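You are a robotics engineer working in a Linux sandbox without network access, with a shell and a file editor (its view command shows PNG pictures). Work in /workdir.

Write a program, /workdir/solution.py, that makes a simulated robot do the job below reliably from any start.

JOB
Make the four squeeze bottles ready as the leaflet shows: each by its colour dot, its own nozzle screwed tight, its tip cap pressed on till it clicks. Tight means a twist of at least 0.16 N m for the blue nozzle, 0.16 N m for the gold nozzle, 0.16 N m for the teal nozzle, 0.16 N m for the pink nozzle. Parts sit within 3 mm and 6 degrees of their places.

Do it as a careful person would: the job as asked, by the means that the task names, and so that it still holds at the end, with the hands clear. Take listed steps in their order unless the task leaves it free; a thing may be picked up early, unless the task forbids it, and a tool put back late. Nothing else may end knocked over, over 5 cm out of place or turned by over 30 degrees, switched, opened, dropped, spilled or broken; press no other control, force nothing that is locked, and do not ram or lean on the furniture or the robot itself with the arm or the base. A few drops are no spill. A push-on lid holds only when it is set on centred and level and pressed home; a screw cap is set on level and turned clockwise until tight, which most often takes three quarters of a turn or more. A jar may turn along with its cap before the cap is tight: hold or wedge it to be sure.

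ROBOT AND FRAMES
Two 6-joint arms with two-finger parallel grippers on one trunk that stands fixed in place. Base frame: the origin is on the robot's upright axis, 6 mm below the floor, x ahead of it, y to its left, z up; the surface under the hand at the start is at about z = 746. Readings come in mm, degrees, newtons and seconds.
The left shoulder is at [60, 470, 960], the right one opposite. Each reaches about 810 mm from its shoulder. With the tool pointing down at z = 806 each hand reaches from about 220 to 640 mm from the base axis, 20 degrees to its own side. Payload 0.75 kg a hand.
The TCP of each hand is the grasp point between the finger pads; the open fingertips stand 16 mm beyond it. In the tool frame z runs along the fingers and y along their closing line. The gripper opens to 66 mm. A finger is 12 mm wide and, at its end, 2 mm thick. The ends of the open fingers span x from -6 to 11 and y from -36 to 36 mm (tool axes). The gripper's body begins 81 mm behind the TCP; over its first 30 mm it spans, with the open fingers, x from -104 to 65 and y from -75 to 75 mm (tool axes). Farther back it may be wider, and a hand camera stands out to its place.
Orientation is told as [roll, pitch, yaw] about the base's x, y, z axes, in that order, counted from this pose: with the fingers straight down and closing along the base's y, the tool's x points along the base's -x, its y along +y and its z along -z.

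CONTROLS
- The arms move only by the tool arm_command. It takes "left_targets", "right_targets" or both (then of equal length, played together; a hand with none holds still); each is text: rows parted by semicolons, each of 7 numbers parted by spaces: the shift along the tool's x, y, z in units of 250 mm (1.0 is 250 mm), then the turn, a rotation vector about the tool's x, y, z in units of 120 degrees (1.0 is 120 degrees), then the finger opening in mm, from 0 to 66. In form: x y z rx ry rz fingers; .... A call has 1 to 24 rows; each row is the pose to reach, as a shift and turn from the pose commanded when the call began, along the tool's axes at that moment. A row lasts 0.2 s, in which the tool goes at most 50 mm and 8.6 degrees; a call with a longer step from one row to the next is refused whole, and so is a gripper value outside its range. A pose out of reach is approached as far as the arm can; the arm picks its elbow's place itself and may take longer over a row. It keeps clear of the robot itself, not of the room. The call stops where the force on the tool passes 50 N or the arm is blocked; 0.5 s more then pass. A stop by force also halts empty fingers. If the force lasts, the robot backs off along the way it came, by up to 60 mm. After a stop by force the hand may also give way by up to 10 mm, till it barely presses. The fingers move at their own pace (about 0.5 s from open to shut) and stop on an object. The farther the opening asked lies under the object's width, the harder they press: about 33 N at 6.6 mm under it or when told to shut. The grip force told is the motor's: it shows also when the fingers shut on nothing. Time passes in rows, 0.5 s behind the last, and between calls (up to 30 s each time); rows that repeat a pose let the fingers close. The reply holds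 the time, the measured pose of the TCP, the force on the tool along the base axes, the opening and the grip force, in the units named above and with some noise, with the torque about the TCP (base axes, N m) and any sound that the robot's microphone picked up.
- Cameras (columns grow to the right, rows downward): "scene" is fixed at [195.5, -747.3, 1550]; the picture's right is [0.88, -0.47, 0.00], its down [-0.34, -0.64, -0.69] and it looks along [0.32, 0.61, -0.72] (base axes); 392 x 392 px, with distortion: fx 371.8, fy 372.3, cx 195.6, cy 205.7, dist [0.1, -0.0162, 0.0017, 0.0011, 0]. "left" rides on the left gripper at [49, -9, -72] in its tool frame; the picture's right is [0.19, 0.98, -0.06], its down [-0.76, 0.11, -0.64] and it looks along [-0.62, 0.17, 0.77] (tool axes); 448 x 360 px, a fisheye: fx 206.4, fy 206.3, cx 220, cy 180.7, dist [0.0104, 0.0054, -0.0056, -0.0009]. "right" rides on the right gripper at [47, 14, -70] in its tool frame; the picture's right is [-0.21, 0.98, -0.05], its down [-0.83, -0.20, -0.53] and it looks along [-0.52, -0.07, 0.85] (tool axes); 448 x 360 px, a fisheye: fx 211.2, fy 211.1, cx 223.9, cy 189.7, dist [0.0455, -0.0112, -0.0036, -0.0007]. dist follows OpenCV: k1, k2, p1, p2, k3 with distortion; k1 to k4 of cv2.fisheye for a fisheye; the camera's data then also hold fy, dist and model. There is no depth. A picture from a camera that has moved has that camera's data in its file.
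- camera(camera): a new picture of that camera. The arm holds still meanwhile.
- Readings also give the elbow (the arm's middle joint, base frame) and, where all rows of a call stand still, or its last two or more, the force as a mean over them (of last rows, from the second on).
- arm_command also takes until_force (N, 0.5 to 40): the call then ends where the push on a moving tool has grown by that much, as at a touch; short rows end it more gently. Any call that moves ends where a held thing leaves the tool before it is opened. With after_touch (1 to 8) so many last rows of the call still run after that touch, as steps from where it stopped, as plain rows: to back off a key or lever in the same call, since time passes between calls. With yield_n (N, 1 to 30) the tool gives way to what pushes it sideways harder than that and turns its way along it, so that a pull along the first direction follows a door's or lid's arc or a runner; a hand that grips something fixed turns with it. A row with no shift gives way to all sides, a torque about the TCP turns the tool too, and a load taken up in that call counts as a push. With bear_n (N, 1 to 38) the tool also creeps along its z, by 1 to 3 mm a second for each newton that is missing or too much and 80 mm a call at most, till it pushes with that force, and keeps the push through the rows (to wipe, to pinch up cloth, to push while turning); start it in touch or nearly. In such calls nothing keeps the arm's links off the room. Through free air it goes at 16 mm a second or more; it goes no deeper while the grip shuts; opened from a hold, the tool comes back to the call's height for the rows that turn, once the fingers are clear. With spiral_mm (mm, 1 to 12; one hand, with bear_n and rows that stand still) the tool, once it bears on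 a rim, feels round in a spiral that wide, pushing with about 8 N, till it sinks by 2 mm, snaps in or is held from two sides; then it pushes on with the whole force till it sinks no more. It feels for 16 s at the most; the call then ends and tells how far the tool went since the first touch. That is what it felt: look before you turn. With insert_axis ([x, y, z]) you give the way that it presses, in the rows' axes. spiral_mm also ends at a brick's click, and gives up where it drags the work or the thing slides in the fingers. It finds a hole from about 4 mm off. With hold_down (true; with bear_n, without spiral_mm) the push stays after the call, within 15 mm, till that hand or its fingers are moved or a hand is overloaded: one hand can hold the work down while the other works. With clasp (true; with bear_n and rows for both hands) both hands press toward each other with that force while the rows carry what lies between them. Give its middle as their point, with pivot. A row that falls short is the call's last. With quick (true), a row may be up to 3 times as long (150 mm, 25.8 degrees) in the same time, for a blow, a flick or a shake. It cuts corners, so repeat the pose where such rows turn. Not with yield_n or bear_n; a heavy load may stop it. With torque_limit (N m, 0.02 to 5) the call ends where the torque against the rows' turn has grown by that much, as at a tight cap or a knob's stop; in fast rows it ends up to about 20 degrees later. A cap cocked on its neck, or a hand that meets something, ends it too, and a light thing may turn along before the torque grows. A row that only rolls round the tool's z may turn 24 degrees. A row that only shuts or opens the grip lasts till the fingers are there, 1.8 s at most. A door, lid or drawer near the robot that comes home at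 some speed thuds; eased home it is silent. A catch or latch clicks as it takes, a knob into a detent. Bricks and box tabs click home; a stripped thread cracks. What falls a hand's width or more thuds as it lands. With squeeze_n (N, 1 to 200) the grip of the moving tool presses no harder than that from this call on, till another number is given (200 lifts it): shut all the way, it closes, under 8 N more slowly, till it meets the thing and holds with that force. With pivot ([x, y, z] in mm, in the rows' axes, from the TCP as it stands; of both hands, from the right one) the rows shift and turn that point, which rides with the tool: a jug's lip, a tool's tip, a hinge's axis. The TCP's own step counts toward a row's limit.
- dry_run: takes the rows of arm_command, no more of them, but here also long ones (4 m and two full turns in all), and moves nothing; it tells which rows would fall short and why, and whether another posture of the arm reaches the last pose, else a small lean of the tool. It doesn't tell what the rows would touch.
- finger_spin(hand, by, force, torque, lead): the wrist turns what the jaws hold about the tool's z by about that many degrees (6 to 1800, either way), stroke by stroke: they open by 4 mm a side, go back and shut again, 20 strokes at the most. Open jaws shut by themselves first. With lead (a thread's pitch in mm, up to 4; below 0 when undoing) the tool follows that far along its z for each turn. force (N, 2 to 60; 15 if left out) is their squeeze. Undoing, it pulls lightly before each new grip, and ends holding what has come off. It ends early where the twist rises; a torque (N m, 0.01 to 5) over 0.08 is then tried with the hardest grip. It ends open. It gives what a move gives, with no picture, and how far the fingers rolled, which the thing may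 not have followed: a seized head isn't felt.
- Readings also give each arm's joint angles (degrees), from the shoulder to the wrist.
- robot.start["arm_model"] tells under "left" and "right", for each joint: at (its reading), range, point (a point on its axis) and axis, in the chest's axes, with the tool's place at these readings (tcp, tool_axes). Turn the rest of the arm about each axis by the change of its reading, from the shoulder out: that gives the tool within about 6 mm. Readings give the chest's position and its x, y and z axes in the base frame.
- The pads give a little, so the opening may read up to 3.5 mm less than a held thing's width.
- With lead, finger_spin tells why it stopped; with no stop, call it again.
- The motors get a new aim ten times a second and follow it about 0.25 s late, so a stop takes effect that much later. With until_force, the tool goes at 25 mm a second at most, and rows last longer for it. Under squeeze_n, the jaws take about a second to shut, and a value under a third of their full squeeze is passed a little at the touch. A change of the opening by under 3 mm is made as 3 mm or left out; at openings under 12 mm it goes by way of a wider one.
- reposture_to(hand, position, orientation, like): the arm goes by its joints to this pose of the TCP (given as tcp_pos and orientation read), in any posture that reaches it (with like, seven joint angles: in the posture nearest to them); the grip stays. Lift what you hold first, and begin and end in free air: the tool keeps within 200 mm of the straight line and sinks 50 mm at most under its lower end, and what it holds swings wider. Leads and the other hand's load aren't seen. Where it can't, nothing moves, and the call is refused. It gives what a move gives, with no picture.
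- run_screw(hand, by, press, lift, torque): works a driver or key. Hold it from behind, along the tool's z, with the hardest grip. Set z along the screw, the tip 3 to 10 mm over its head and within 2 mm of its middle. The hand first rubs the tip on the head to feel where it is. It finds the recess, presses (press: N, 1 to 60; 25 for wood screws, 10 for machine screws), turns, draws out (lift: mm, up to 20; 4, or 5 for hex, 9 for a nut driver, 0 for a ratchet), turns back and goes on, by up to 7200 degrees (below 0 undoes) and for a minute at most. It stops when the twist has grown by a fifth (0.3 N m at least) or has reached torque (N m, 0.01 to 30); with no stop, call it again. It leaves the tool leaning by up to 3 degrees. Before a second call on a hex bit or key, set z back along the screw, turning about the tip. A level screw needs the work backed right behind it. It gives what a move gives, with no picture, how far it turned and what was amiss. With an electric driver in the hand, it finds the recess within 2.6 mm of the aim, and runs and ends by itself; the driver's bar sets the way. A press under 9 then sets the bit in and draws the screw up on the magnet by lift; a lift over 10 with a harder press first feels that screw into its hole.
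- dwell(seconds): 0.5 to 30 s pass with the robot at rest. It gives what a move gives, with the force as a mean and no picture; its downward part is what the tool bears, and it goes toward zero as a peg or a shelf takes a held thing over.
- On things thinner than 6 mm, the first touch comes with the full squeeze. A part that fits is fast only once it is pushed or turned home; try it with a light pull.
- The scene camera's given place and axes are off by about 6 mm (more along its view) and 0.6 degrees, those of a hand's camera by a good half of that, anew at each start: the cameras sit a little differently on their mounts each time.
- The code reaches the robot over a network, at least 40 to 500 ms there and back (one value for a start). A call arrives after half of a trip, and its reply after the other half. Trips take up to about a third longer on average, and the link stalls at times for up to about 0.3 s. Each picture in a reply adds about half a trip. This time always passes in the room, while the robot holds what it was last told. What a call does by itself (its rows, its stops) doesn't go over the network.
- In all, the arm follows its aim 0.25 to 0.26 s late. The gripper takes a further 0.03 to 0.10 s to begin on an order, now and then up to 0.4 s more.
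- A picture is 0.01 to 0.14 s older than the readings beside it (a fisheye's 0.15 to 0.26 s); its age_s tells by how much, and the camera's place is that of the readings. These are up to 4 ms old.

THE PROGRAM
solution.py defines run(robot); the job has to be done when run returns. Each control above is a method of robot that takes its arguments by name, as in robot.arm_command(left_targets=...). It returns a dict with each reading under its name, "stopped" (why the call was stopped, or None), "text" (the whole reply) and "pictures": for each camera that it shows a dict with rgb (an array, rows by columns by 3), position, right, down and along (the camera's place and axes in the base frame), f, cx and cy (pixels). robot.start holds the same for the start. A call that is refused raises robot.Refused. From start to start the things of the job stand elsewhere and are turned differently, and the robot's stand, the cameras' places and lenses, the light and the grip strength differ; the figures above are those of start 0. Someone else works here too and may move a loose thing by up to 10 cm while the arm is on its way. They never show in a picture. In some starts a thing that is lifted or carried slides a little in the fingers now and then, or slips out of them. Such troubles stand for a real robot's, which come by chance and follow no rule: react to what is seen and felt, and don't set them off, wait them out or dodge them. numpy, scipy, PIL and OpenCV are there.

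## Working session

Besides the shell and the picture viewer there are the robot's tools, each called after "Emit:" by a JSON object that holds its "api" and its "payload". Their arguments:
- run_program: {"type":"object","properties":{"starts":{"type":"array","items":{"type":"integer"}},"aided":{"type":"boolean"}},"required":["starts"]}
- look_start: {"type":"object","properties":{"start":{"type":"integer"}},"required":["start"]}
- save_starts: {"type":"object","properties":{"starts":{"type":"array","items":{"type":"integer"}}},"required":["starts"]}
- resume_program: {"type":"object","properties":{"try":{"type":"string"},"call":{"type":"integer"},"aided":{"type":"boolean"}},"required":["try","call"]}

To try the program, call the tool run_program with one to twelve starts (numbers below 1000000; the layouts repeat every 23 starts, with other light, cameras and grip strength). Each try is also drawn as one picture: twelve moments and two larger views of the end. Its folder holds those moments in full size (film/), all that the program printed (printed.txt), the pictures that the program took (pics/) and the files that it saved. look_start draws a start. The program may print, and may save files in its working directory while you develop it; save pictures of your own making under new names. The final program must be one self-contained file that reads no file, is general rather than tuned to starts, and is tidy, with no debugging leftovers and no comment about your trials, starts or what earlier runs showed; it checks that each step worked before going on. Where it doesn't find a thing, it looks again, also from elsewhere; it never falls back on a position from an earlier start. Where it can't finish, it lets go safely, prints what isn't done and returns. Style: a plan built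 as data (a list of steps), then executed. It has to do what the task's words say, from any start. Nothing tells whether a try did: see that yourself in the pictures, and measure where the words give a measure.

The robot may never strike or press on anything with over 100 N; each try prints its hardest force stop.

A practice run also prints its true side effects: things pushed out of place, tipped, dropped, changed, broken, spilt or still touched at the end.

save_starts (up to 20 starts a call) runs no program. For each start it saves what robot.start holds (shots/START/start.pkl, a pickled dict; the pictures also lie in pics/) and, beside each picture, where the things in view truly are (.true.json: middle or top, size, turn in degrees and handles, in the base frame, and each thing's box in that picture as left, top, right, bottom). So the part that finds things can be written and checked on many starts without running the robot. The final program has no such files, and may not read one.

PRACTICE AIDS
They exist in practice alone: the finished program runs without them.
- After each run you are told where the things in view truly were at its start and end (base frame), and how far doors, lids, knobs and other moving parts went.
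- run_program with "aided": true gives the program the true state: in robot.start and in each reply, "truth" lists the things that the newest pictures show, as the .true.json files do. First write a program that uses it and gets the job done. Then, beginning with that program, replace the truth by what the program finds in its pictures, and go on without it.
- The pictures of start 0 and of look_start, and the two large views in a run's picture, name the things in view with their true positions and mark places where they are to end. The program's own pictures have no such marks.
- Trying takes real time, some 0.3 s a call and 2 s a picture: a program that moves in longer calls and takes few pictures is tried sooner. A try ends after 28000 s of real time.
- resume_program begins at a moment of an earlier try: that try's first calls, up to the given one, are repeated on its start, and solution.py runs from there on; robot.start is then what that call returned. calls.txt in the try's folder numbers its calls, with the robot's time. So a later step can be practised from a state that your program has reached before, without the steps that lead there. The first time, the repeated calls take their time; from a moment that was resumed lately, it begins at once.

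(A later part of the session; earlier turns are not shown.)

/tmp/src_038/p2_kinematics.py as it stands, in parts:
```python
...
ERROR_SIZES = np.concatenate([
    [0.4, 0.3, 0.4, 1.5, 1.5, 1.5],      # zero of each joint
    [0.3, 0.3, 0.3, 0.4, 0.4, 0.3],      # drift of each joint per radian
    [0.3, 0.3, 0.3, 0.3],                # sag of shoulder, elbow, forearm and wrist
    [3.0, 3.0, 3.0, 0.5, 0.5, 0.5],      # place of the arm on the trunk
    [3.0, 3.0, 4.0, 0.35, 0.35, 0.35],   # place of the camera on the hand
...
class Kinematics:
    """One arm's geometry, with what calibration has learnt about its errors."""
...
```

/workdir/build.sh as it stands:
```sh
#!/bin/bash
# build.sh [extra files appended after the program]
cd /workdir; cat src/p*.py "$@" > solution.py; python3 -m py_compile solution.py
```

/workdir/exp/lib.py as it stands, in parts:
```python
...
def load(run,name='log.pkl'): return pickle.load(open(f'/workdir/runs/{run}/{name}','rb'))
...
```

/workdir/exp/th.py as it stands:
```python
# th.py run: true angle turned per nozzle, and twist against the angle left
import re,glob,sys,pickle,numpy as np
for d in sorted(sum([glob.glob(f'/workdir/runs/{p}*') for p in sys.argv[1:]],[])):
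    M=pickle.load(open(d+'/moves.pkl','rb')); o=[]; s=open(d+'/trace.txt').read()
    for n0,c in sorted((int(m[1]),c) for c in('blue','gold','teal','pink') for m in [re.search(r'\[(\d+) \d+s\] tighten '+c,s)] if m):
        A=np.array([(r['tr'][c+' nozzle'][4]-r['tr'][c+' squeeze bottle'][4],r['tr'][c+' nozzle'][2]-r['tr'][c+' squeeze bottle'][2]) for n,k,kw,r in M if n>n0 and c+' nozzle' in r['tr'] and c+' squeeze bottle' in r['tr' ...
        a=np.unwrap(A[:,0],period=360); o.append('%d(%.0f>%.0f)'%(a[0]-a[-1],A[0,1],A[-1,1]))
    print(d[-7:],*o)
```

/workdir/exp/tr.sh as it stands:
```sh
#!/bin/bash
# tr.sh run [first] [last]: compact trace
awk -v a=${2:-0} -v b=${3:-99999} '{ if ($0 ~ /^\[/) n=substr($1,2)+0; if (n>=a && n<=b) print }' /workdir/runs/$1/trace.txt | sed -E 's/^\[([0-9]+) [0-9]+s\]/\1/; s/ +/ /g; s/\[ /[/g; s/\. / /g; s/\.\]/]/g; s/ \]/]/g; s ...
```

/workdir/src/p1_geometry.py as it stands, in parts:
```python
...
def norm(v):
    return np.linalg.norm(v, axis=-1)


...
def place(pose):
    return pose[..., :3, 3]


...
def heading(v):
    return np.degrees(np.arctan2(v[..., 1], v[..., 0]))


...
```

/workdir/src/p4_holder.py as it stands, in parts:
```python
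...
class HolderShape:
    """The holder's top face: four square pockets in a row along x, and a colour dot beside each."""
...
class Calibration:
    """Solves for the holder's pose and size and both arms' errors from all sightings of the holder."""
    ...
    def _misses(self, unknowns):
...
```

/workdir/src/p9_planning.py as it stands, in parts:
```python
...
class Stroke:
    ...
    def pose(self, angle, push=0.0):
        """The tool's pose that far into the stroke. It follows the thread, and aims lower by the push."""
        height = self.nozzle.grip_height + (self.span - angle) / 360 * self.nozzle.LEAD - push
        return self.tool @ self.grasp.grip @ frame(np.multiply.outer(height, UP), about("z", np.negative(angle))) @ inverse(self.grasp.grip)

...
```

Emit:
{"api": "run_program", "payload": {"starts": [104,105,106,107,108,109,110,111,112,113,114,124], "aided": true}}

```text
start 104: the program ran to its end; ended at 2587 s after 2167 calls; force stops 0; side effects: none; picture: runs/052_start104/film.png
truly, at the start (base frame, mm): squeeze bottle holder middle [532.0, 26.0, 763.0], turned 123.0 degrees; blue squeeze bottle middle [641.0, 309.0, 800.0], turned -171.0 degrees; gold squeeze bottle middle [514.0, 327.0, 800.0], turned -156.0 degrees; teal squeeze bottle middle [441.0, 238.0, 791.0], turned -174.0 degrees; pink squeeze bottle middle [416.0, 464.0, 800.0], turned 15.0 degrees; blue nozzle middle [497.0, -161.0, 767.0], turned -25.0 degrees; gold nozzle middle [630.0, -214.0, 767.0], turned 118.0 degrees; teal nozzle middle [548.0, -331.0, 767.0], turned -141.0 degrees; pink nozzle middle [506.0, -261.0, 767.0], turned 9.0 degrees; blue tip cap middle [366.0, -195.0, 759.0], turned 150.0 degrees; gold tip cap middle [371.0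, -352.0, 759.0], turned 63.0 degrees; teal tip cap middle [425.0, -108.0, 750.0], turned 4.0 degrees; pink tip cap middle [253.0, -184.0, 750.0], turned -155.0 degrees; nozzle board middle [505.0, -244.0, 748.0], turned -92.0 degrees
truly, at the end (base frame, mm): squeeze bottle holder middle [532.0, 26.0, 763.0], turned 122.0 degrees; blue squeeze bottle middle [577.0, -59.0, 803.0], turned 120.0 degrees; gold squeeze bottle middle [542.0, -5.0, 803.0], turned -149.0 degrees; teal squeeze bottle middle [509.0, 48.0, 803.0], turned -150.0 degrees; pink squeeze bottle middle [475.0, 102.0, 803.0], turned -60.0 degrees; blue nozzle middle [577.0, -59.0, 858.0], turned -61.0 degrees; gold nozzle middle [542.0, -5.0, 858.0], turned -123.0 degrees; teal nozzle middle [509.0, 48.0, 858.0], turned -82.0 degrees; pink nozzle middle [475.0, 102.0, 858.0], turned -124.0 degrees; blue tip cap middle [577.0, -59.0, 876.0], turned -121.0 degrees; gold tip cap middle [542.0, -5.0, 876.0], turned 179.0 degrees; teal tip cap middle [509.0, 48.0, 876.0], turned 155.0 degrees; pink tip cap middle [475.0, 102.0, 876.0], turned -137.0 degrees; bottle board middle [530.0, 373.0, 748.0], turned -93.0 degrees; nozzle board middle [505.0, -243.0, 748.0], turned -92.0 degrees
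All four bottles are ready.
[2167 2048s] cpu 67

start 105: the program ran to its end; ended at 5006 s after 3678 calls; force stops 0; side effects: none; picture: runs/052_start105/film.png
truly, at the start (base frame, mm): squeeze bottle holder middle [521.0, -8.0, 756.0], turned -26.0 degrees; blue squeeze bottle middle [597.0, 197.0, 792.0], turned 145.0 degrees; gold squeeze bottle middle [389.0, 392.0, 792.0], turned -122.0 degrees; teal squeeze bottle middle [414.0, 173.0, 792.0], turned -24.0 degrees; pink squeeze bottle middle [523.0, 294.0, 792.0], turned -49.0 degrees; blue nozzle middle [668.0, -382.0, 760.0], turned -75.0 degrees; gold nozzle middle [531.0, -310.0, 760.0], turned 60.0 degrees; teal nozzle middle [624.0, -442.0, 760.0], turned 42.0 degrees; pink nozzle middle [669.0, -239.0, 760.0], turned 151.0 degrees; blue tip cap middle [480.0, -368.0, 752.0], turned -176.0 degrees; gold tip cap middle [423.0, -388.0, 752.0], turned 140.0 degrees; teal tip cap middle [360.0, -247.0, 744.0], turned 16.0 degrees; pink tip cap middle [433.0, -448.0, 752.0], turned 153.0 degrees; nozzle board middle [563.0, -331.0, 742.0], turned -91.0 degrees; bottle board middle [487.0, 286.0, 742.0], turned -95.0 degrees
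truly, at the end (base frame, mm): squeeze bottle holder middle [521.0, -7.0, 756.0], turned -26.0 degrees; blue squeeze bottle middle [441.0, 41.0, 795.0], turned 154.0 degrees; gold squeeze bottle middle [497.0, 13.0, 795.0], turned 154.0 degrees; teal squeeze bottle middle [552.0, -15.0, 795.0], turned 64.0 degrees; pink squeeze bottle middle [607.0, -41.0, 795.0], turned 64.0 degrees; blue nozzle middle [441.0, 41.0, 848.0], turned 120.0 degrees; gold nozzle middle [497.0, 13.0, 848.0], turned 115.0 degrees; teal nozzle middle [552.0, -15.0, 848.0], turned 102.0 degrees; pink nozzle middle [607.0, -41.0, 848.0], turned 113.0 degrees; blue tip cap middle [441.0, 41.0, 866.0], turned -57.0 degrees; gold tip cap middle [497.0, 13.0, 866.0], turned -60.0 degrees; teal tip cap middle [552.0, -15.0, 866.0], turned -152.0 degrees; pink tip cap middle [587.0, -9.0, 785.0], turned -30.0 degrees; nozzle board middle [563.0, -331.0, 742.0], turned -91.0 degrees; bottle board middle [487.0, 286.0, 742.0], turned -95.0 degrees
 left the tool; the commanded pose is now the measured one
Setback: the pink bottle has slipped out of the fingers
Setback: stopped (right hand): the held thing left the tool; the commanded pose is now the measured one
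Setback: the pink tip cap has slipped out of the fingers
Setback: the pink tip cap is not to be seen
Setback: the pink tip cap is not to be seen
Setback: stopped (right hand): the held thing left the tool; the commanded pose is now the measured one
Setback: the blue tip cap has slipped out of the fingers
Setback: the pink tip cap is not to be seen
Setback: the pink tip cap is not to be seen
Setback: the pink tip cap is not to be seen
Setback: the pink tip cap is not to be seen
[3678 3608s] cpu 88

start 106: the program ran to its end; ended at 3543 s after 2158 calls; force stops 0; side effects: none; picture: runs/052_start106/film.png
truly, at the start (base frame, mm): squeeze bottle holder middle [512.0, -97.0, 755.0], turned 180.0 degrees; blue squeeze bottle middle [576.0, 126.0, 792.0], turned 21.0 degrees; gold squeeze bottle middle [390.0, 193.0, 792.0], turned -124.0 degrees; teal squeeze bottle middle [525.0, 262.0, 792.0], turned -14.0 degrees; pink squeeze bottle middle [368.0, 307.0, 792.0], turned -69.0 degrees; blue nozzle middle [596.0, -441.0, 766.0], turned 153.0 degrees; gold nozzle middle [677.0, -246.0, 759.0], turned 58.0 degrees; teal nozzle middle [660.0, -387.0, 759.0], turned -164.0 degrees; pink nozzle middle [576.0, -323.0, 759.0], turned 106.0 degrees; blue tip cap middle [469.0, -300.0, 751.0], turned 169.0 degrees; gold tip cap middle [489.0, -514.0, 742.0], turned 176.0 degrees; teal tip cap middle [394.0, -363.0, 751.0], turned -57.0 degrees; pink tip cap middle [303.0, -269.0, 742.0], turned -90.0 degrees; bottle board middle [526.0, 232.0, 740.0], turned -79.0 degrees; nozzle board middle [534.0, -363.0, 740.0], turned -95.0 degrees
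truly, at the end (base frame, mm): squeeze bottle holder middle [513.0, -96.0, 755.0], turned 179.0 degrees; blue squeeze bottle middle [609.0, -105.0, 795.0], turned 88.0 degrees; gold squeeze bottle middle [544.0, -105.0, 795.0], turned 177.0 degrees; teal squeeze bottle middle [480.0, -104.0, 795.0], turned 87.0 degrees; pink squeeze bottle middle [416.0, -102.0, 795.0], turned 179.0 degrees; blue nozzle middle [609.0, -105.0, 850.0], turned 106.0 degrees; gold nozzle middle [544.0, -105.0, 850.0], turned 57.0 degrees; teal nozzle middle [480.0, -104.0, 850.0], turned 141.0 degrees; pink nozzle middle [416.0, -102.0, 850.0], turned 120.0 degrees; blue tip cap middle [609.0, -105.0, 870.0], turned -180.0 degrees; teal tip cap middle [480.0, -104.0, 870.0], turned -69.0 degrees; pink tip cap middle [416.0, -102.0, 869.0], turned -179.0 degrees; nozzle board middle [534.0, -363.0, 740.0], turned -95.0 degrees; bottle board middle [526.0, 232.0, 740.0], turned -79.0 degrees
All four bottles are ready.
[2158 2625s] cpu 66

start 107: the program ran to its end; ended at 2938 s after 2358 calls; force stops 0; side effects: none; picture: runs/052_start107/film.png
truly, at the start (base frame, mm): squeeze bottle holder middle [535.0, -112.0, 768.0], turned 164.0 degrees; blue squeeze bottle middle [511.0, 181.0, 806.0], turned -143.0 degrees; gold squeeze bottle middle [670.0, 253.0, 806.0], turned 5.0 degrees; teal squeeze bottle middle [559.0, 297.0, 806.0], turned -45.0 degrees; pink squeeze bottle middle [521.0, 100.0, 806.0], turned 2.0 degrees; blue nozzle middle [595.0, -486.0, 773.0], turned 166.0 degrees; gold nozzle middle [589.0, -347.0, 773.0], turned 73.0 degrees; teal nozzle middle [576.0, -543.0, 773.0], turned 33.0 degrees; pink nozzle middle [499.0, -384.0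, 773.0], turned 28.0 degrees; blue tip cap middle [360.0, -364.0, 755.0], turned -29.0 degrees; gold tip cap middle [212.0, -382.0, 755.0], turned 90.0 degrees; teal tip cap middle [410.0, -357.0, 765.0], turned 43.0 degrees; pink tip cap middle [275.0, -328.0, 755.0], turned -83.0 degrees; nozzle board middle [500.0, -456.0, 753.0], turned -102.0 degrees; bottle board middle [592.0, 174.0, 753.0], turned -137.0 degrees
truly, at the end (base frame, mm): squeeze bottle holder middle [535.0, -112.0, 768.0], turned 164.0 degrees; blue squeeze bottle middle [627.0, -146.0, 809.0], turned 162.0 degrees; gold squeeze bottle middle [564.0, -128.0, 809.0], turned -108.0 degrees; teal squeeze bottle middle [502.0, -110.0, 809.0], turned -107.0 degrees; pink squeeze bottle middle [439.0, -93.0, 809.0], turned -18.0 degrees; blue nozzle middle [627.0, -146.0, 865.0], turned -58.0 degrees; gold nozzle middle [564.0, -128.0, 865.0], turned -62.0 degrees; teal nozzle middle [502.0, -110.0, 865.0], turned -42.0 degrees; pink nozzle middle [439.0, -93.0, 865.0], turned -100.0 degrees; blue tip cap middle [627.0, -146.0, 884.0], turned -108.0 degrees; gold tip cap middle [564.0, -128.0, 884.0], turned -100.0 degrees; teal tip cap middle [502.0, -110.0, 884.0], turned -167.0 degrees; pink tip cap middle [439.0, -93.0, 884.0], turned -169.0 degrees; nozzle board middle [499.0, -455.0, 753.0], turned -102.0 degrees
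Setback: the blue nozzle has moved
All four bottles are ready.
[2358 2187s] cpu 80

start 108: the program ran to its end; ended at 2844 s after 2406 calls; force stops 0; side effects: none; picture: runs/052_start108/film.png
truly, at the start (base frame, mm): squeeze bottle holder middle [542.0, 33.0, 750.0], turned -34.0 degrees; blue squeeze bottle middle [718.0, 371.0, 787.0], turned 73.0 degrees; gold squeeze bottle middle [506.0, 312.0, 787.0], turned 122.0 degrees; teal squeeze bottle middle [607.0, 273.0, 787.0], turned 87.0 degrees; pink squeeze bottle middle [532.0, 378.0, 787.0], turned -88.0 degrees; blue nozzle middle [563.0, -206.0, 755.0], turned -135.0 degrees; gold nozzle middle [550.0, -287.0, 755.0], turned 89.0 degrees; teal nozzle middle [482.0, -206.0, 755.0], turned 117.0 degrees; pink nozzle middle [638.0, -207.0, 755.0], turned -47.0 degrees; blue tip cap middle [369.0, -236.0, 747.0], turned -144.0 degrees; gold tip cap middle [399.0, -173.0, 747.0], turned -151.0 degrees; teal tip cap middle [444.0, -57.0, 738.0], turned 65.0 degrees; pink tip cap middle [274.0, -101.0, 738.0], turned 119.0 degrees; nozzle board middle [501.0, -241.0, 736.0], turned -112.0 degrees
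truly, at the end (base frame, mm): squeeze bottle holder middle [541.0, 33.0, 750.0], turned -34.0 degrees; blue squeeze bottle middle [468.0, 92.0, 789.0], turned -36.0 degrees; gold squeeze bottle middle [519.0, 57.0, 789.0], turned 54.0 degrees; teal squeeze bottle middle [572.0, 21.0, 789.0], turned 54.0 degrees; pink squeeze bottle middle [624.0, -14.0, 789.0], turned -36.0 degrees; blue nozzle middle [468.0, 92.0, 844.0], turned -83.0 degrees; gold nozzle middle [519.0, 57.0, 844.0], turned -43.0 degrees; teal nozzle middle [572.0, 21.0, 844.0], turned -53.0 degrees; pink nozzle middle [624.0, -14.0, 844.0], turned -11.0 degrees; blue tip cap middle [468.0, 92.0, 862.0], turned -136.0 degrees; gold tip cap middle [519.0, 57.0, 862.0], turned -111.0 degrees; teal tip cap middle [572.0, 21.0, 862.0], turned 150.0 degrees; pink tip cap middle [624.0, -14.0, 862.0], turned -151.0 degrees; nozzle board middle [498.0, -242.0, 736.0], turned -112.0 degrees; bottle board middle [628.0, 301.0, 736.0], turned -105.0 degrees
All four bottles are ready.
[2406 2213s] cpu 71

start 109: the program ran to its end; ended at 2476 s after 2091 calls; force stops 0; side effects: none; picture: runs/052_start109/film.png
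truly, at the start (base frame, mm): squeeze bottle holder middle [506.0, -75.0, 758.0], turned 11.0 degrees; blue squeeze bottle middle [636.0, 86.0, 795.0], turned 57.0 degrees; gold squeeze bottle middle [645.0, 216.0, 795.0], turned -29.0 degrees; teal squeeze bottle middle [436.0, 209.0, 786.0], turned -93.0 degrees; pink squeeze bottle middle [536.0, 325.0, 795.0], turned 87.0 degrees; blue nozzle middle [599.0, -496.0, 762.0], turned 113.0 degrees; gold nozzle middle [580.0, -276.0, 762.0], turned -140.0 degrees; teal nozzle middle [483.0, -329.0, 762.0], turned -174.0 degrees; pink nozzle middle [608.0, -392.0, 762.0], turned -176.0 degrees; blue tip cap middle [415.0, -317.0, 754.0], turned 52.0 degrees; gold tip cap middle [430.0, -445.0, 754.0], turned 54.0 degrees; teal tip cap middle [419.0, -264.0, 754.0], turned 33.0 degrees; pink tip cap middle [307.0, -301.0, 745.0], turned -72.0 degrees; nozzle board middle [523.0, -361.0, 743.0], turned -104.0 degrees
truly, at the end (base frame, mm): squeeze bottle holder middle [504.0, -76.0, 758.0], turned 10.0 degrees; blue squeeze bottle middle [408.0, -86.0, 798.0], turned 9.0 degrees; gold squeeze bottle middle [471.0, -75.0, 798.0], turned -81.0 degrees; teal squeeze bottle middle [534.0, -63.0, 798.0], turned -81.0 degrees; pink squeeze bottle middle [597.0, -51.0, 798.0], turned 100.0 degrees; blue nozzle middle [408.0, -86.0, 854.0], turned 131.0 degrees; gold nozzle middle [471.0, -75.0, 854.0], turned 130.0 degrees; teal nozzle middle [534.0, -63.0, 854.0], turned 115.0 degrees; pink nozzle middle [597.0, -51.0, 854.0], turned -170.0 degrees; blue tip cap middle [408.0, -86.0, 873.0], turned 169.0 degrees; gold tip cap middle [471.0, -75.0, 873.0], turned 171.0 degrees; teal tip cap middle [534.0, -63.0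, 873.0], turned -113.0 degrees; pink tip cap middle [597.0, -51.0, 873.0], turned -170.0 degrees; nozzle board middle [523.0, -361.0, 743.0], turned -104.0 degrees
All four bottles are ready.
[2091 1971s] cpu 59

start 110: the program ran to its end; ended at 2282 s after 1842 calls; force stops 0; side effects: none; picture: runs/052_start110/film.png
truly, at the start (base frame, mm): squeeze bottle holder middle [473.0, -105.0, 762.0], turned 164.0 degrees; blue squeeze bottle middle [670.0, 306.0, 799.0], turned 82.0 degrees; gold squeeze bottle middle [428.0, 211.0, 799.0], turned 106.0 degrees; teal squeeze bottle middle [634.0, 143.0, 799.0], turned 121.0 degrees; pink squeeze bottle middle [468.0, 285.0, 799.0], turned 164.0 degrees; blue nozzle middle [562.0, -443.0, 766.0], turned 82.0 degrees; gold nozzle middle [485.0, -489.0, 766.0], turned -17.0 degrees; teal nozzle middle [490.0, -295.0, 766.0], turned -12.0 degrees; pink nozzle middle [485.0, -361.0, 766.0], turned -46.0 degrees; blue tip cap middle [343.0, -371.0, 758.0], turned 32.0 degrees; gold tip cap middle [207.0, -385.0, 749.0], turned 0.0 degrees; teal tip cap middle [376.0, -278.0, 758.0], turned 61.0 degrees; pink tip cap middle [351.0, -316.0, 758.0], turned -112.0 degrees; nozzle board middle [469.0, -381.0, 747.0], turned -101.0 degrees; bottle board middle [567.0, 234.0, 747.0], turned -109.0 degrees
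truly, at the end (base frame, mm): squeeze bottle holder middle [473.0, -106.0, 762.0], turned 164.0 degrees; blue squeeze bottle middle [564.0, -141.0, 802.0], turned 72.0 degrees; gold squeeze bottle middle [502.0, -123.0, 802.0], turned 162.0 degrees; teal squeeze bottle middle [439.0, -103.0, 802.0], turned 163.0 degrees; pink squeeze bottle middle [377.0, -85.0, 802.0], turned 72.0 degrees; blue nozzle middle [564.0, -141.0, 859.0], turned -11.0 degrees; gold nozzle middle [502.0, -123.0, 859.0], turned -10.0 degrees; teal nozzle middle [439.0, -103.0, 859.0], turned -70.0 degrees; pink nozzle middle [377.0, -85.0, 859.0], turned -68.0 degrees; blue tip cap middle [564.0, -141.0, 878.0], turned -124.0 degrees; gold tip cap middle [502.0, -123.0, 878.0], turned -180.0 degrees; teal tip cap middle [439.0, -103.0, 878.0], turned 179.0 degrees; pink tip cap middle [377.0, -85.0, 878.0], turned -168.0 degrees; nozzle board middle [470.0, -381.0, 747.0], turned -101.0 degrees; bottle board middle [567.0, 234.0, 747.0], turned -109.0 degrees
All four bottles are ready.
[1842 1803s] cpu 64

start 111: the program ran to its end; ended at 2525 s after 1680 calls; force stops 0; side effects: none; picture: runs/052_start111/film.png
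truly, at the start (base frame, mm): squeeze bottle holder middle [555.0, 59.0, 755.0], turned -168.0 degrees; blue squeeze bottle middle [540.0, 324.0, 792.0], turned -57.0 degrees; gold squeeze bottle middle [462.0, 452.0, 792.0], turned -171.0 degrees; teal squeeze bottle middle [409.0, 326.0, 792.0], turned -62.0 degrees; pink squeeze bottle middle [632.0, 285.0, 792.0], turned 157.0 degrees; blue nozzle middle [565.0, -203.0, 759.0], turned 158.0 degrees; gold nozzle middle [652.0, -143.0, 750.0], turned -73.0 degrees; teal nozzle middle [447.0, -245.0, 759.0], turned 7.0 degrees; pink nozzle middle [624.0, -356.0, 759.0], turned 102.0 degrees; blue tip cap middle [425.0, -349.0, 751.0], turned -50.0 degrees; gold tip cap middle [370.0, -297.0, 751.0], turned -85.0 degrees; teal tip cap middle [367.0, -174.0, 751.0], turned -3.0 degrees; pink tip cap middle [412.0, -314.0, 755.0], turned 93.0 degrees; nozzle board middle [507.0, -275.0, 740.0], turned -82.0 degrees
truly, at the end (base frame, mm): squeeze bottle holder middle [555.0, 58.0, 755.0], turned -167.0 degrees; blue squeeze bottle middle [649.0, 72.0, 795.0], turned 12.0 degrees; gold squeeze bottle middle [587.0, 58.0, 795.0], turned 12.0 degrees; teal squeeze bottle middle [526.0, 45.0, 795.0], turned -167.0 degrees; pink squeeze bottle middle [465.0, 30.0, 795.0], turned 103.0 degrees; blue nozzle middle [403.0, 226.0, 750.0], turned -30.0 degrees; gold nozzle middle [588.0, 0.0, 749.0], turned -3.0 degrees; teal nozzle middle [447.0, -245.0, 759.0], turned 7.0 degrees; pink nozzle middle [624.0, -356.0, 759.0], turned 102.0 degrees; blue tip cap middle [425.0, -349.0, 751.0], turned -63.0 degrees; gold tip cap middle [370.0, -297.0, 751.0], turned -99.0 degrees; teal tip cap middle [367.0, -174.0, 751.0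], turned -10.0 degrees; pink tip cap middle [412.0, -314.0, 755.0], turned 93.0 degrees; nozzle board middle [507.0, -275.0, 740.0], turned -82.0 degrees; bottle rack leaflet middle [831.0, 91.0, 879.0], turned -98.0 degrees; bottle board middle [563.0, 363.0, 740.0], turned -105.0 degrees
Setback: the gold bottle has moved
Setback: the teal bottle does not go in
Setback: the teal bottle has moved
Setback: the pink bottle has moved
Setback: the pink bottle has moved
Setback: the blue pocket is not where it was
Setback: the blue pocket is not where it was
Setback: the blue pocket is not where it was
Setback: stopped in row 17 (right hand): the held thing left the tool; the commanded pose is now the measured 
Setback: the gold nozzle has slipped out of the fingers
Setback: the gold nozzle has not stayed in its place
Setback: there is no way to handle the gold nozzle
[1680 1836s] cpu 82

start 112: the program ran to its end; ended at 2655 s after 2217 calls; force stops 0; side effects: none; picture: runs/052_start112/film.png
truly, at the start (base frame, mm): squeeze bottle holder middle [525.0, 68.0, 764.0], turned 169.0 degrees; blue squeeze bottle middle [464.0, 352.0, 801.0], turned -113.0 degrees; gold squeeze bottle middle [405.0, 231.0, 801.0], turned -69.0 degrees; teal squeeze bottle middle [570.0, 286.0, 801.0], turned 110.0 degrees; pink squeeze bottle middle [547.0, 399.0, 801.0], turned -14.0 degrees; blue nozzle middle [673.0, -390.0, 768.0], turned -102.0 degrees; gold nozzle middle [602.0, -158.0, 768.0], turned -55.0 degrees; teal nozzle middle [685.0, -218.0, 765.0], turned 27.0 degrees; pink nozzle middle [508.0, -242.0, 768.0], turned 145.0 degrees; blue tip cap middle [431.0, -243.0, 760.0], turned 172.0 degrees; gold tip cap middle [454.0, -371.0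, 760.0], turned 143.0 degrees; teal tip cap middle [321.0, -205.0, 750.0], turned -99.0 degrees; pink tip cap middle [403.0, -358.0, 760.0], turned 122.0 degrees; nozzle board middle [522.0, -287.0, 749.0], turned -78.0 degrees; bottle board middle [532.0, 328.0, 749.0], turned -97.0 degrees
truly, at the end (base frame, mm): squeeze bottle holder middle [525.0, 68.0, 764.0], turned 169.0 degrees; blue squeeze bottle middle [618.0, 42.0, 803.0], turned -101.0 degrees; gold squeeze bottle middle [555.0, 55.0, 803.0], turned -102.0 degrees; teal squeeze bottle middle [492.0, 66.0, 803.0], turned 77.0 degrees; pink squeeze bottle middle [428.0, 78.0, 803.0], turned -103.0 degrees; blue nozzle middle [618.0, 42.0, 859.0], turned 149.0 degrees; gold nozzle middle [555.0, 55.0, 859.0], turned 159.0 degrees; teal nozzle middle [492.0, 66.0, 859.0], turned -4.0 degrees; pink nozzle middle [428.0, 78.0, 859.0], turned 141.0 degrees; blue tip cap middle [618.0, 42.0, 878.0], turned -116.0 degrees; gold tip cap middle [555.0, 55.0, 878.0], turned -128.0 degrees; teal tip cap middle [492.0, 66.0, 878.0], turned -150.0 degrees; bottle board middle [532.0, 328.0, 749.0], turned -97.0 degrees; nozzle board middle [522.0, -287.0, 749.0], turned -78.0 degrees
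All four bottles are ready.
[2217 2052s] cpu 56

start 113: the program ran to its end; ended at 3414 s after 2684 calls; force stops 0; side effects: none; picture: runs/052_start113/film.png
truly, at the start (base frame, mm): squeeze bottle holder middle [536.0, -135.0, 760.0], turned 176.0 degrees; blue squeeze bottle middle [489.0, 197.0, 797.0], turned -80.0 degrees; gold squeeze bottle middle [647.0, 122.0, 797.0], turned -127.0 degrees; teal squeeze bottle middle [549.0, 275.0, 797.0], turned 156.0 degrees; pink squeeze bottle middle [658.0, 240.0, 797.0], turned 110.0 degrees; blue nozzle middle [675.0, -487.0, 752.0], turned 152.0 degrees; gold nozzle middle [625.0, -295.0, 761.0], turned 60.0 degrees; teal nozzle middle [612.0, -395.0, 761.0], turned 80.0 degrees; pink nozzle middle [536.0, -416.0, 761.0], turned 21.0 degrees; blue tip cap middle [382.0, -336.0, 756.0], turned -144.0 degrees; gold tip cap middle [343.0, -440.0, 747.0], turned -178.0 degrees; teal tip cap middle [372.0, -250.0, 756.0], turned 113.0 degrees; pink tip cap middle [395.0, -376.0, 760.0], turned 82.0 degrees; nozzle board middle [504.0, -351.0, 745.0], turned -88.0 degrees; bottle board middle [630.0, 203.0, 745.0], turned -110.0 degrees
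truly, at the end (base frame, mm): squeeze bottle holder middle [534.0, -137.0, 760.0], turned 175.0 degrees; blue squeeze bottle middle [629.0, -153.0, 800.0], turned 82.0 degrees; gold squeeze bottle middle [565.0, -147.0, 800.0], turned 173.0 degrees; teal squeeze bottle middle [501.0, -142.0, 800.0], turned 82.0 degrees; pink squeeze bottle middle [438.0, -136.0, 800.0], turned 173.0 degrees; blue nozzle middle [629.0, -153.0, 855.0], turned -29.0 degrees; gold nozzle middle [565.0, -147.0, 855.0], turned -81.0 degrees; teal nozzle middle [501.0, -142.0, 855.0], turned -110.0 degrees; pink nozzle middle [438.0, -136.0, 855.0], turned -155.0 degrees; blue tip cap middle [629.0, -153.0, 874.0], turned -107.0 degrees; gold tip cap middle [565.0, -147.0, 874.0], turned 60.0 degrees; teal tip cap middle [501.0, -142.0, 874.0], turned 172.0 degrees; pink tip cap middle [438.0, -136.0, 874.0], turned -158.0 degrees; nozzle board middle [503.0, -351.0, 745.0], turned -88.0 degrees
Setback: stopped (left hand): the held thing left the tool; the commanded pose is now the measured one
Setback: the blue bottle has slipped out of the fingers
Setback: stopped (left hand): the held thing left the tool; the commanded pose is now the measured one
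Setback: the teal bottle has slipped out of the fingers
Setback: stopped (left hand): the held thing left the tool; the commanded pose is now the measured one
Setback: the pink bottle has slipped out of the fingers
Setback: there is no way to handle the pink bottle
All four bottles are ready.
[2684 2486s] cpu 92

start 114: the program ran to its end; ended at 2967 s after 2077 calls; force stops 0; side effects: none; picture: runs/052_start114/film.png
truly, at the start (base frame, mm): squeeze bottle holder middle [498.0, 121.0, 768.0], turned 111.0 degrees; blue squeeze bottle middle [350.0, 532.0, 805.0], turned 57.0 degrees; gold squeeze bottle middle [275.0, 506.0, 805.0], turned 70.0 degrees; teal squeeze bottle middle [327.0, 342.0, 805.0], turned 131.0 degrees; pink squeeze bottle middle [386.0, 486.0, 805.0], turned -29.0 degrees; blue nozzle middle [521.0, -190.0, 772.0], turned 87.0 degrees; gold nozzle middle [668.0, -165.0, 772.0], turned -3.0 degrees; teal nozzle middle [698.0, -105.0, 763.0], turned 173.0 degrees; pink nozzle middle [578.0, -98.0, 772.0], turned -40.0 degrees; blue tip cap middle [423.0, -98.0, 764.0], turned 177.0 degrees; gold tip cap middle [460.0, -312.0, 764.0], turned -137.0 degrees; teal tip cap middle [441.0, -185.0, 764.0], turned 16.0 degrees; pink tip cap middle [431.0, -208.0, 764.0], turned 149.0 degrees; bottle board middle [415.0, 461.0, 753.0], turned -64.0 degrees; nozzle board middle [555.0, -162.0, 753.0], turned -78.0 degrees; bottle rack leaflet middle [765.0, 197.0, 882.0], turned -78.0 degrees
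truly, at the end (base frame, mm): squeeze bottle holder middle [498.0, 119.0, 768.0], turned 107.0 degrees; blue squeeze bottle middle [519.0, 26.0, 807.0], turned -164.0 degrees; gold squeeze bottle middle [500.0, 87.0, 807.0], turned 105.0 degrees; teal squeeze bottle middle [482.0, 147.0, 807.0], turned 106.0 degrees; pink squeeze bottle middle [463.0, 207.0, 807.0], turned -163.0 degrees; blue nozzle middle [519.0, 26.0, 862.0], turned -34.0 degrees; gold nozzle middle [500.0, 87.0, 862.0], turned -73.0 degrees; teal nozzle middle [482.0, 147.0, 862.0], turned 59.0 degrees; pink nozzle middle [463.0, 207.0, 862.0], turned -70.0 degrees; blue tip cap middle [519.0, 26.0, 881.0], turned -97.0 degrees; gold tip cap middle [500.0, 87.0, 881.0], turned -123.0 degrees; teal tip cap middle [482.0, 147.0, 881.0], turned -148.0 degrees; pink tip cap middle [463.0, 207.0, 881.0], turned -93.0 degrees; bottle board middle [415.0, 461.0, 753.0], turned -64.0 degrees
All four bottles are ready.
[2077 2197s] cpu 90

start 124: the program ran to its end; ended at 4159 s after 2976 calls; force stops 0; side effects: none; picture: runs/052_start124/film.png
truly, at the start (base frame, mm): squeeze bottle holder middle [624.0, 87.0, 760.0], turned -116.0 degrees; blue squeeze bottle middle [696.0, 341.0, 798.0], turned -151.0 degrees; gold squeeze bottle middle [360.0, 348.0, 788.0], turned 25.0 degrees; teal squeeze bottle middle [435.0, 317.0, 788.0], turned 70.0 degrees; pink squeeze bottle middle [618.0, 360.0, 798.0], turned -25.0 degrees; blue nozzle middle [628.0, -353.0, 755.0], turned 68.0 degrees; gold nozzle middle [637.0, -275.0, 764.0], turned 78.0 degrees; teal nozzle middle [646.0, -86.0, 764.0], turned 148.0 degrees; pink nozzle middle [547.0, -292.0, 764.0],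 turned 33.0 degrees; blue tip cap middle [406.0, -133.0, 756.0], turned 71.0 degrees; gold tip cap middle [308.0, -291.0, 746.0], turned 12.0 degrees; teal tip cap middle [421.0, -189.0, 756.0], turned -170.0 degrees; pink tip cap middle [471.0, -302.0, 756.0], turned -93.0 degrees; nozzle board middle [562.0, -224.0, 745.0], turned -79.0 degrees
truly, at the end (base frame, mm): squeeze bottle holder middle [619.0, 89.0, 760.0], turned -118.0 degrees; blue squeeze bottle middle [672.0, 172.0, 800.0], turned 151.0 degrees; gold squeeze bottle middle [642.0, 114.0, 800.0], turned -29.0 degrees; teal squeeze bottle middle [610.0, 56.0, 800.0], turned -30.0 degrees; pink squeeze bottle middle [580.0, -1.0, 800.0], turned -119.0 degrees; blue nozzle middle [672.0, 172.0, 857.0], turned 108.0 degrees; gold nozzle middle [642.0, 114.0, 857.0], turned 111.0 degrees; teal nozzle middle [610.0, 56.0, 857.0], turned -170.0 degrees; pink nozzle middle [580.0, -1.0, 857.0], turned 177.0 degrees; blue tip cap middle [672.0, 172.0, 877.0], turned -174.0 degrees; gold tip cap middle [642.0, 114.0, 877.0], turned -3.0 degrees; teal tip cap middle [610.0, 56.0, 877.0], turned -133.0 degrees; pink tip cap middle [580.0, -1.0, 877.0], turned -172.0 degrees; bottle board middle [645.0, 400.0, 745.0], turned -101.0 degrees; nozzle board middle [566.0, -226.0, 745.0], turned -79.0 degrees
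All four bottles are ready.
[2976 3052s] cpu 81
```

```bash
cd /workdir && ./build.sh && cd exp; python3 th.py 052; ./tr.sh 052_start111 0 420 | cut -c1-420 | head -50
```

```text
tart104 680(60>55) 680(60>55) 680(60>55) 680(60>55)
tart105 846(60>53) 846(60>53) 845(60>53) 845(60>53)
tart106 767(62>55) 766(62>55) 768(62>55) 768(62>55)
tart107 648(61>56) 648(61>56) 649(61>56) 650(61>56)
tart108 662(60>55) 662(60>55) 662(60>55) 663(60>55)
tart109 778(62>56) 777(62>56) 777(62>56) 778(62>56)
tart110 619(62>57) 618(62>57) 619(62>57) 618(62>57)
tart111
tart112 799(63>56) 799(63>56) 799(63>56) 799(63>56)
tart113 741(61>55) 742(61>55) 742(61>55) 742(61>55)
tart114 630(60>55) 628(60>55) 630(60>55) 632(60>55)
tart124 749(63>57) 749(63>57) 748(63>57) 749(63>57)
146 survey -> (('blue', 'gold', 'teal', 'pink'), ['[0 3 -2] l0/0', '[-2 3 -4] l0/0', '[-2 5 -4] l0/0', '[0 3 -4] l0/0', '[1 -2 -2] l90/90', '[-2 -2 1] l90/90', '[-1 0 3] l90/90', '[1 -1 -1] l90/90', '[-3 0 2] l0/0', '[-1 -2 1] l90/90', '[-1 -2 4] l90/90', '[-3 0 2] l90/90'])
146 mount blue bottle
163 inspect -> [-3 3 -3] l0/0
163 pick_up L blue bottle pitch45/w21 [548 332 844] t44
170 fit reach_over q0.37/91 [0 -2.7 2.1 -0.1 0 -0.1]
177 close_on -> w-1.6 [-0.2 0.5 -0.4 0.1 0.1 0.1]
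180 fit check_grip q0.36/97 [2 -0.1 -0.1 -1.4 -0.1 0.2]
180 fit check_grip q0.54/108 [2.6 -2.6 1.7 -1.6 0.2 0.1]
180 fit check_grip q0.31/102 [2.3 0.1 3.8 -8.3 -0.4 0.6]
180 fit check_grip q0.30/108 [2.6 -2.7 0.4 -0.9 0.2 0.1]
180 fit check_grip q0.53/108 [2.6 -2.6 1.7 -1.6 0.1 0.1]
180 fit check_grip q0.31/104 [2.2 0 3.7 -8.1 -0.5 0.7]
180 fit check_grip q0.31/107 [2.6 -2.7 0.4 -0.9 0.1 0.1]
180 fit check_grip q0.54/108 [2.6 -2.6 1.7 -1.5 0.1 0.1]
180 fit check_grip q0.30/103 [2.2 0.2 3.8 -8.2 -0.5 0.7]
180 fit check_grip q0.33/108 [2.6 -2.7 0.5 -0.8 0.1 0.1]
180 check_grip -> ('[-3 2 0] l1/1', ([38.2, 2 , 48.8]))
180 set_in_place L [653 72 848] t43
188 fit check_grip q0.33/107 [0.3 1.1 -1.4 -0.2 0 -0.1]
188 fit check_grip q0.60/107 [2 -0.2 -1.2 0.2 0.6 -0.1]
188 fit check_grip q0.57/108 [2.2 -0.2 2.4 0.5 1.1 -0.1]
188 fit check_grip q0.36/111 [1.9 -0.1 -2 0.3 0.8 0]
188 fit check_grip q0.60/107 [2.1 -0.2 -1.2 0.2 0.5 0]
188 fit check_grip q0.57/108 [2.3 -0.3 2.3 0.5 1.2 -0.1]
188 fit check_grip q0.35/111 [2 -0.2 -2 0.2 0.7 0]
188 fit check_grip q0.60/107 [2.1 -0.2 -1.2 0.2 0.6 -0.1]
188 fit check_grip q0.57/108 [2.3 -0.3 2.6 0.3 0.7 -0.1]
188 fit check_grip q0.36/111 [2.2 -0.3 -2.1 0.5 1.1 -0.1]
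188 check_grip -> ('[-2 2 2] l1/3', ([39.8, 3 , 53.1]))
188 fit fit_holder q0.59/6 [0.6 -1.1 0.1 0 0 -0.1]
204 lower -> 3.04 [0.5 -1.1 3 -0.3 -0.3 -0.1]
211 press -> 
214 fit release q0.43/118 [0.1 -0.9 0.7 -0.8 0.4 3.3]
214 fit release q0.16/117 [2.3 3.1 0.9 -0.3 -0.2 -0.2]
214 fit release q0.15/114 [-1.7 -4.9 0.6 -2.7 -2.6 -1.8]
226 fit fit_holder q0.65/380 [-4.3 -1.5 0.5 -0.1 0 -0.7]
226 fit review q0.62/206 [1.1 0.5 1.1 -0.1 0 -0.8]
226 review -> 1 ('[1 -1 -1] l0/0', False, 0, ([0., 0., 0]))
226 mount gold bottle
240 inspect -> [-1 2 -6] l0/0
240 pick_up L gold bottle pitch40/w38 [466 450 808] t40
247 fit reach_over q0.67/112 [-3.1 2.8 2.9 0.3 0.2 -0.2]
Setback: the gold bottle has moved
247 recover
249 find_holder
267 fit fit_holder q0.63/1029 [3.1 -0.4 -0.4 -0.1 0.2 0.2]
267 mount gold bottle
279 inspect -> [-1 4 -4] l0/0
279 pick_up L gold bottle pitch-40/w38 [469 449 808] t39
284 fit reach_over q0.77/154 [0.5 0.7 -0.2 0.3 -0.7 -0.3]
```

```bash
cd /workdir/exp && cat se.py lib.py pf.py; ./tr.sh 052_start105 | grep -v " fit " | grep -B6 -A6 -m1 "pink tip cap has slipped" | cut -c1-160
```

```text
# se.py run state "part" a-b : search with the pictures of those calls
exec(open('/workdir/exp/lib.py').read())
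run,n,name=sys.argv[1],int(sys.argv[2]),sys.argv[3]; a,b=map(int,sys.argv[4].split('-')); S,R=scout(run,n); sc=S.scene; p=[p for p in sc.parts.values() if str(p)==name][0]
K={x.side:x.kinematics for x in S.arms}; L=[r for t,r in load(run)[1:] if a<=r['n']<=b]; V=[mkview(K,r,list(r['pictures'])[0]) for r in L]
for r in L: R.truth.update({t['name']:t for t in r['truth']})
fl=Scene.fit_loose
def f2(s,p,v,g): f=fl(s,p,v,g); print(place(g[0]).round(),f and ('%.2f'%f.quality,terr(R,sc,p,f.pose))); return f
Scene.fit_loose=f2
print(len(V),sc.search(p,V),terr(R,sc,p),p.seated)
if p.pose is not None and not p.seated: I=Itinerary(sc,p); a,g,T=I.how_to_take(); print(I.lenience,a.side,[x is g for x in p.grasps].index(True),g.width,lean(T),T[2,1])
import glob,pickle,sys,time,os
for _f in sorted(glob.glob('/workdir/src/p*.py')): exec(compile(open(_f).read(),_f,'exec'))
np.set_printoptions(precision=2,suppress=True,linewidth=200)
def load(run,name='log.pkl'): return pickle.load(open(f'/workdir/runs/{run}/{name}','rb'))
def show(name,ims,cols):
    ims=[np.ascontiguousarray(i).astype(np.uint8) for i in ims]
    while len(ims)%cols: ims.append(ims[0]*0)
    cv2.imwrite(f'/workdir/v/{name}.png',np.vstack([np.hstack(ims[i:i+cols]) for i in range(0,len(ims),cols)])[:,:,::-1])
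def truths(L):
    T={}
    for tag,r in L:
        for t in r.get('truth') or []: T.setdefault(t['name'],t)
    return T
def rpose(r,h): return frame(r[h+'_tcp_pos'],Rotation.from_euler('xyz',r[h+'_orientation'],degrees=True).as_matrix()@about('y',180))
def kins(r): return {h:Kinematics([60,470 if h=='left' else -470,959.9],inverse(rpose(r,h))@camera_pose(r['pictures'][h])) for h in HANDS}
def mkview(K,r,h): return View(r['pictures'][h],K[h],K[h].read_joints(rpose(r,h)),r[h+'_grip_width'])
def calib(L,verbose=False):
    K=kins(L[0][1]); C=Calibration(list(K.values()))
    for tag,r in L:
        if tag in('view','survey'):
            h=list(r['pictures'])[0]; v=mkview(K,r,h); f=search_holder(v,C.shape,C.table+C.shape.height)
            if verbose: print(tag[0]+h[0],'-' if f is None else '%.2f/%d'%(f.quality,f.hits),end=' ')
            if f: C.add(v,f)
    return K,C

class End(BaseException): pass
class Replay:
    class Refused(Exception): pass
    def __init__(s,run,stop=1e9):
        L=load(run); s.start=L[0][1]; s.R={r['n']:('camera',r) for t,r in L[1:]}; s.R.update({n:(k,r) for n,k,kw,r in load(run,'moves.pkl')}); s.n=0; s.stop=stop; s.truth=truths(L)
    def __getattr__(s,k):
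        if k.startswith('__'): raise AttributeError(k)
        def g(**kw):
            s.n+=1
            if s.n>s.stop or s.n not in s.R or s.R[s.n][0]!=k: raise End(s.n,k)
            return s.R[s.n][1]
        return g
exec(open('/workdir/exp/dev.py').read())
def scout(run,n,at=None):
    """Worker with the state of checkpoint n and the readings of call at."""
    R=Replay(run); S=Worker(R); load_state(S,load(run,f'state{n}.pkl')); set_at(S,R,at or n); return S,R
def set_at(S,R,at):
    st=dict(R.start)
    for k in sorted(R.R):
        if k<=at: st.update(R.R[k][1])
    for a in S.arms: a.reply=st
def rows_of(R,n,run):
    kw=[m[2] for m in load(run,'moves.pkl') if m[0]==n][0]; h='left' if 'left_targets' in kw else 'right'
    r=np.array([x.split() for x in kw[h+'_targets'].split(';')],float); return frame(250*r[:,:3],turn(120*r[:,3:6]))
from lib import *
# pf.py run n1,n2,.. [crop] [cols]: pictures with the fits drawn (red: before, green: after)
run=sys.argv[1]; L={r['n']:(t,r) for t,r in load(run)[1:]}; F=load(run,'fits.pkl'); ims=[]; crop=int(sys.argv[3]) if len(sys.argv)>3 else 0
ns=[]
for w in sys.argv[2].split(','): a,b=(w.split('-')*2)[:2] if '-' in w else (w,w); ns+=[n for n in L if int(a)<=n<=int(b)]
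for n in ns:
    tag,r=L[n]; h=list(r['pictures'])[0]; im=np.asarray(r['pictures'][h]['rgb'],np.uint8); P=[(who,a,b) for m,who,vs in F for a,b,k in vs if k==n]; P=list({who:(who,a,b) for who,a,b in P[::-1] if len(sys.argv)<6 or who in sys.argv[5]}.values())
    c=np.array([224,180]); w=360
    if crop:
        Q=[b for who,a,b in P if who!='fit_holder' and len(b)]; w=crop
        if Q: c=np.vstack(Q).mean(0)
    k=330/w; o=c-w/2; im=cv2.warpAffine(im,np.array([[k,0,-o[0]*k],[0,k,-o[1]*k]]),(330,330),flags=cv2.INTER_CUBIC)
    for who,a,b in P:
        for x,y in (b-o)*k: cv2.circle(im,(int(round(x)),int(round(y))),1,(0,255,0) if who!='fit_stack' else (255,0,0),-1)
    cv2.putText(im,f"{n} {h[0]} {tag}",(2,12),0,.45,(255,255,0),1); ims.append(im)
show('a',ims,min(len(ims),int(sys.argv[4]) if len(sys.argv)>4 else 4))
2243 check_grip -> ('[-4 1 -1] l90/90', ([2.3, 0.4, 13.7]))
2243 set_in_place R [598 -51 878] t49
2251 check_grip -> ('[-1 -1 0] l0/1', ([2.3, 0.3, 13.8]))
2263 lower -> 2.14 [0.6 0.5 2.1 0.3 -0.2 -0.2]
Setback: stopped (right hand): the held thing left the tool; the commanded pose is now the measured one
2275 recover
Setback: the pink tip cap has slipped out of the fingers
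2277 recover
2280 find_holder
2296 mount pink tip cap
2304 review -> 0 ('NONE', False, 0, False)
2304 find pink tip cap 
Setback: the pink tip cap is not to be seen
```

```bash
cd /workdir/exp && cat > cal.py <<'E'
exec(open('/workdir/exp/lib.py').read())
# cal.py run...: calibration as stored in the first state
for run in sys.argv[1:]:
  for d in sorted(glob.glob(f'/workdir/runs/{run}*')):
    r=os.path.basename(d); n=min(int(os.path.basename(f)[5:-4]) for f in glob.glob(d+'/state*.pkl')); st=load(r,f'state{n}.pkl')
    K=[Kinematics([60,y,959.9],a['mount']) for y,a in zip((470,-470),st['arms'])]
    for k,a in zip(K,st['arms']): k.errors=a['errors']
    C=Calibration(K); C.pose=st['holder'][0]; C.shape=HolderShape(st['holder'][1]); C.sightings=[(K[x[0]],)+x[1:] for x in st['holder'][2]]
    u=np.concatenate([place(C.pose),[heading(C.pose[:3,0]),100*C.shape.scale],*(k.errors/ERROR_SIZES for k in K)]); m=norm(C._misses(u[None])[0]); nl=sum(s[0] is K[0] for s in C.sightings)
    print(r[-8:],nl,len(m)-nl,'miss %.1f %.1f'%(np.median(m),m.max()),'scale %.3f/%.3f'%(C.shape.scale,max(st['truth']['squeeze bottle holder']['size'])/280),K[0].errors[22:25].round(1),K[1].errors[22:25].round(1),'%.1f %.1f'%tuple(np.abs(k.errors/ERROR_SIZES).max() for k in K))
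E
python3 cal.py 052; python3 pf.py 052_start111 170,180,188,247 0 4
```

```text
start104 11 9 miss 1.3 3.0 scale 0.957/0.961 [-0.5  2.9 -3.6] [-0.9  1.4 -0.9] 1.1 1.1
start105 10 11 miss 1.0 2.8 scale 0.934/0.936 [-2.5 -1.2 -3.6] [-0.5  0.9  3.1] 1.4 2.2
start106 10 10 miss 1.0 2.4 scale 0.971/0.971 [-2.2  1.1 -2.6] [-1.7 -1.  -3.3] 1.2 1.4
start107 11 10 miss 1.5 2.6 scale 0.987/0.986 [-6.4  3.6 -3.2] [-2.1 -0.   2.6] 2.1 2.3
start108 11 10 miss 1.2 2.6 scale 0.949/0.950 [-3.1 -1.8 -0.3] [-2.9 -3.9 -0.6] 1.0 1.3
start109 10 10 miss 1.4 3.0 scale 0.974/0.975 [-5.  -1.9  2.5] [-1.6  0.2 -1. ] 2.0 2.4
start110 9 9 miss 1.5 2.7 scale 0.985/0.986 [-2.8 -1.  -0.5] [-1.5  1.  -0.1] 1.5 1.3
start111 3 2 miss 1.0 2.0 scale 0.968/0.961 [-0.2  0.3 -2.5] [1.  0.5 0.8] 1.5 1.3
start112 10 10 miss 1.1 3.7 scale 0.975/0.975 [ 1.5  0.2 -1.3] [-3.6  2.5  2.3] 1.3 1.4
start113 10 10 miss 1.2 2.2 scale 0.965/0.968 [-1.8  2.3  0.9] [ 4.6 -2.4 -1.6] 1.4 1.5
start114 8 10 miss 1.0 2.4 scale 0.954/0.957 [-0.4 -0.7 -2.1] [ 0.1  0.1 -5.1] 4.4 3.0
start124 11 11 miss 1.1 1.8 scale 0.990/0.989 [ 0.6  2.8 -4.4] [ 4.4 -2.7 -3.3] 2.4 1.6
```

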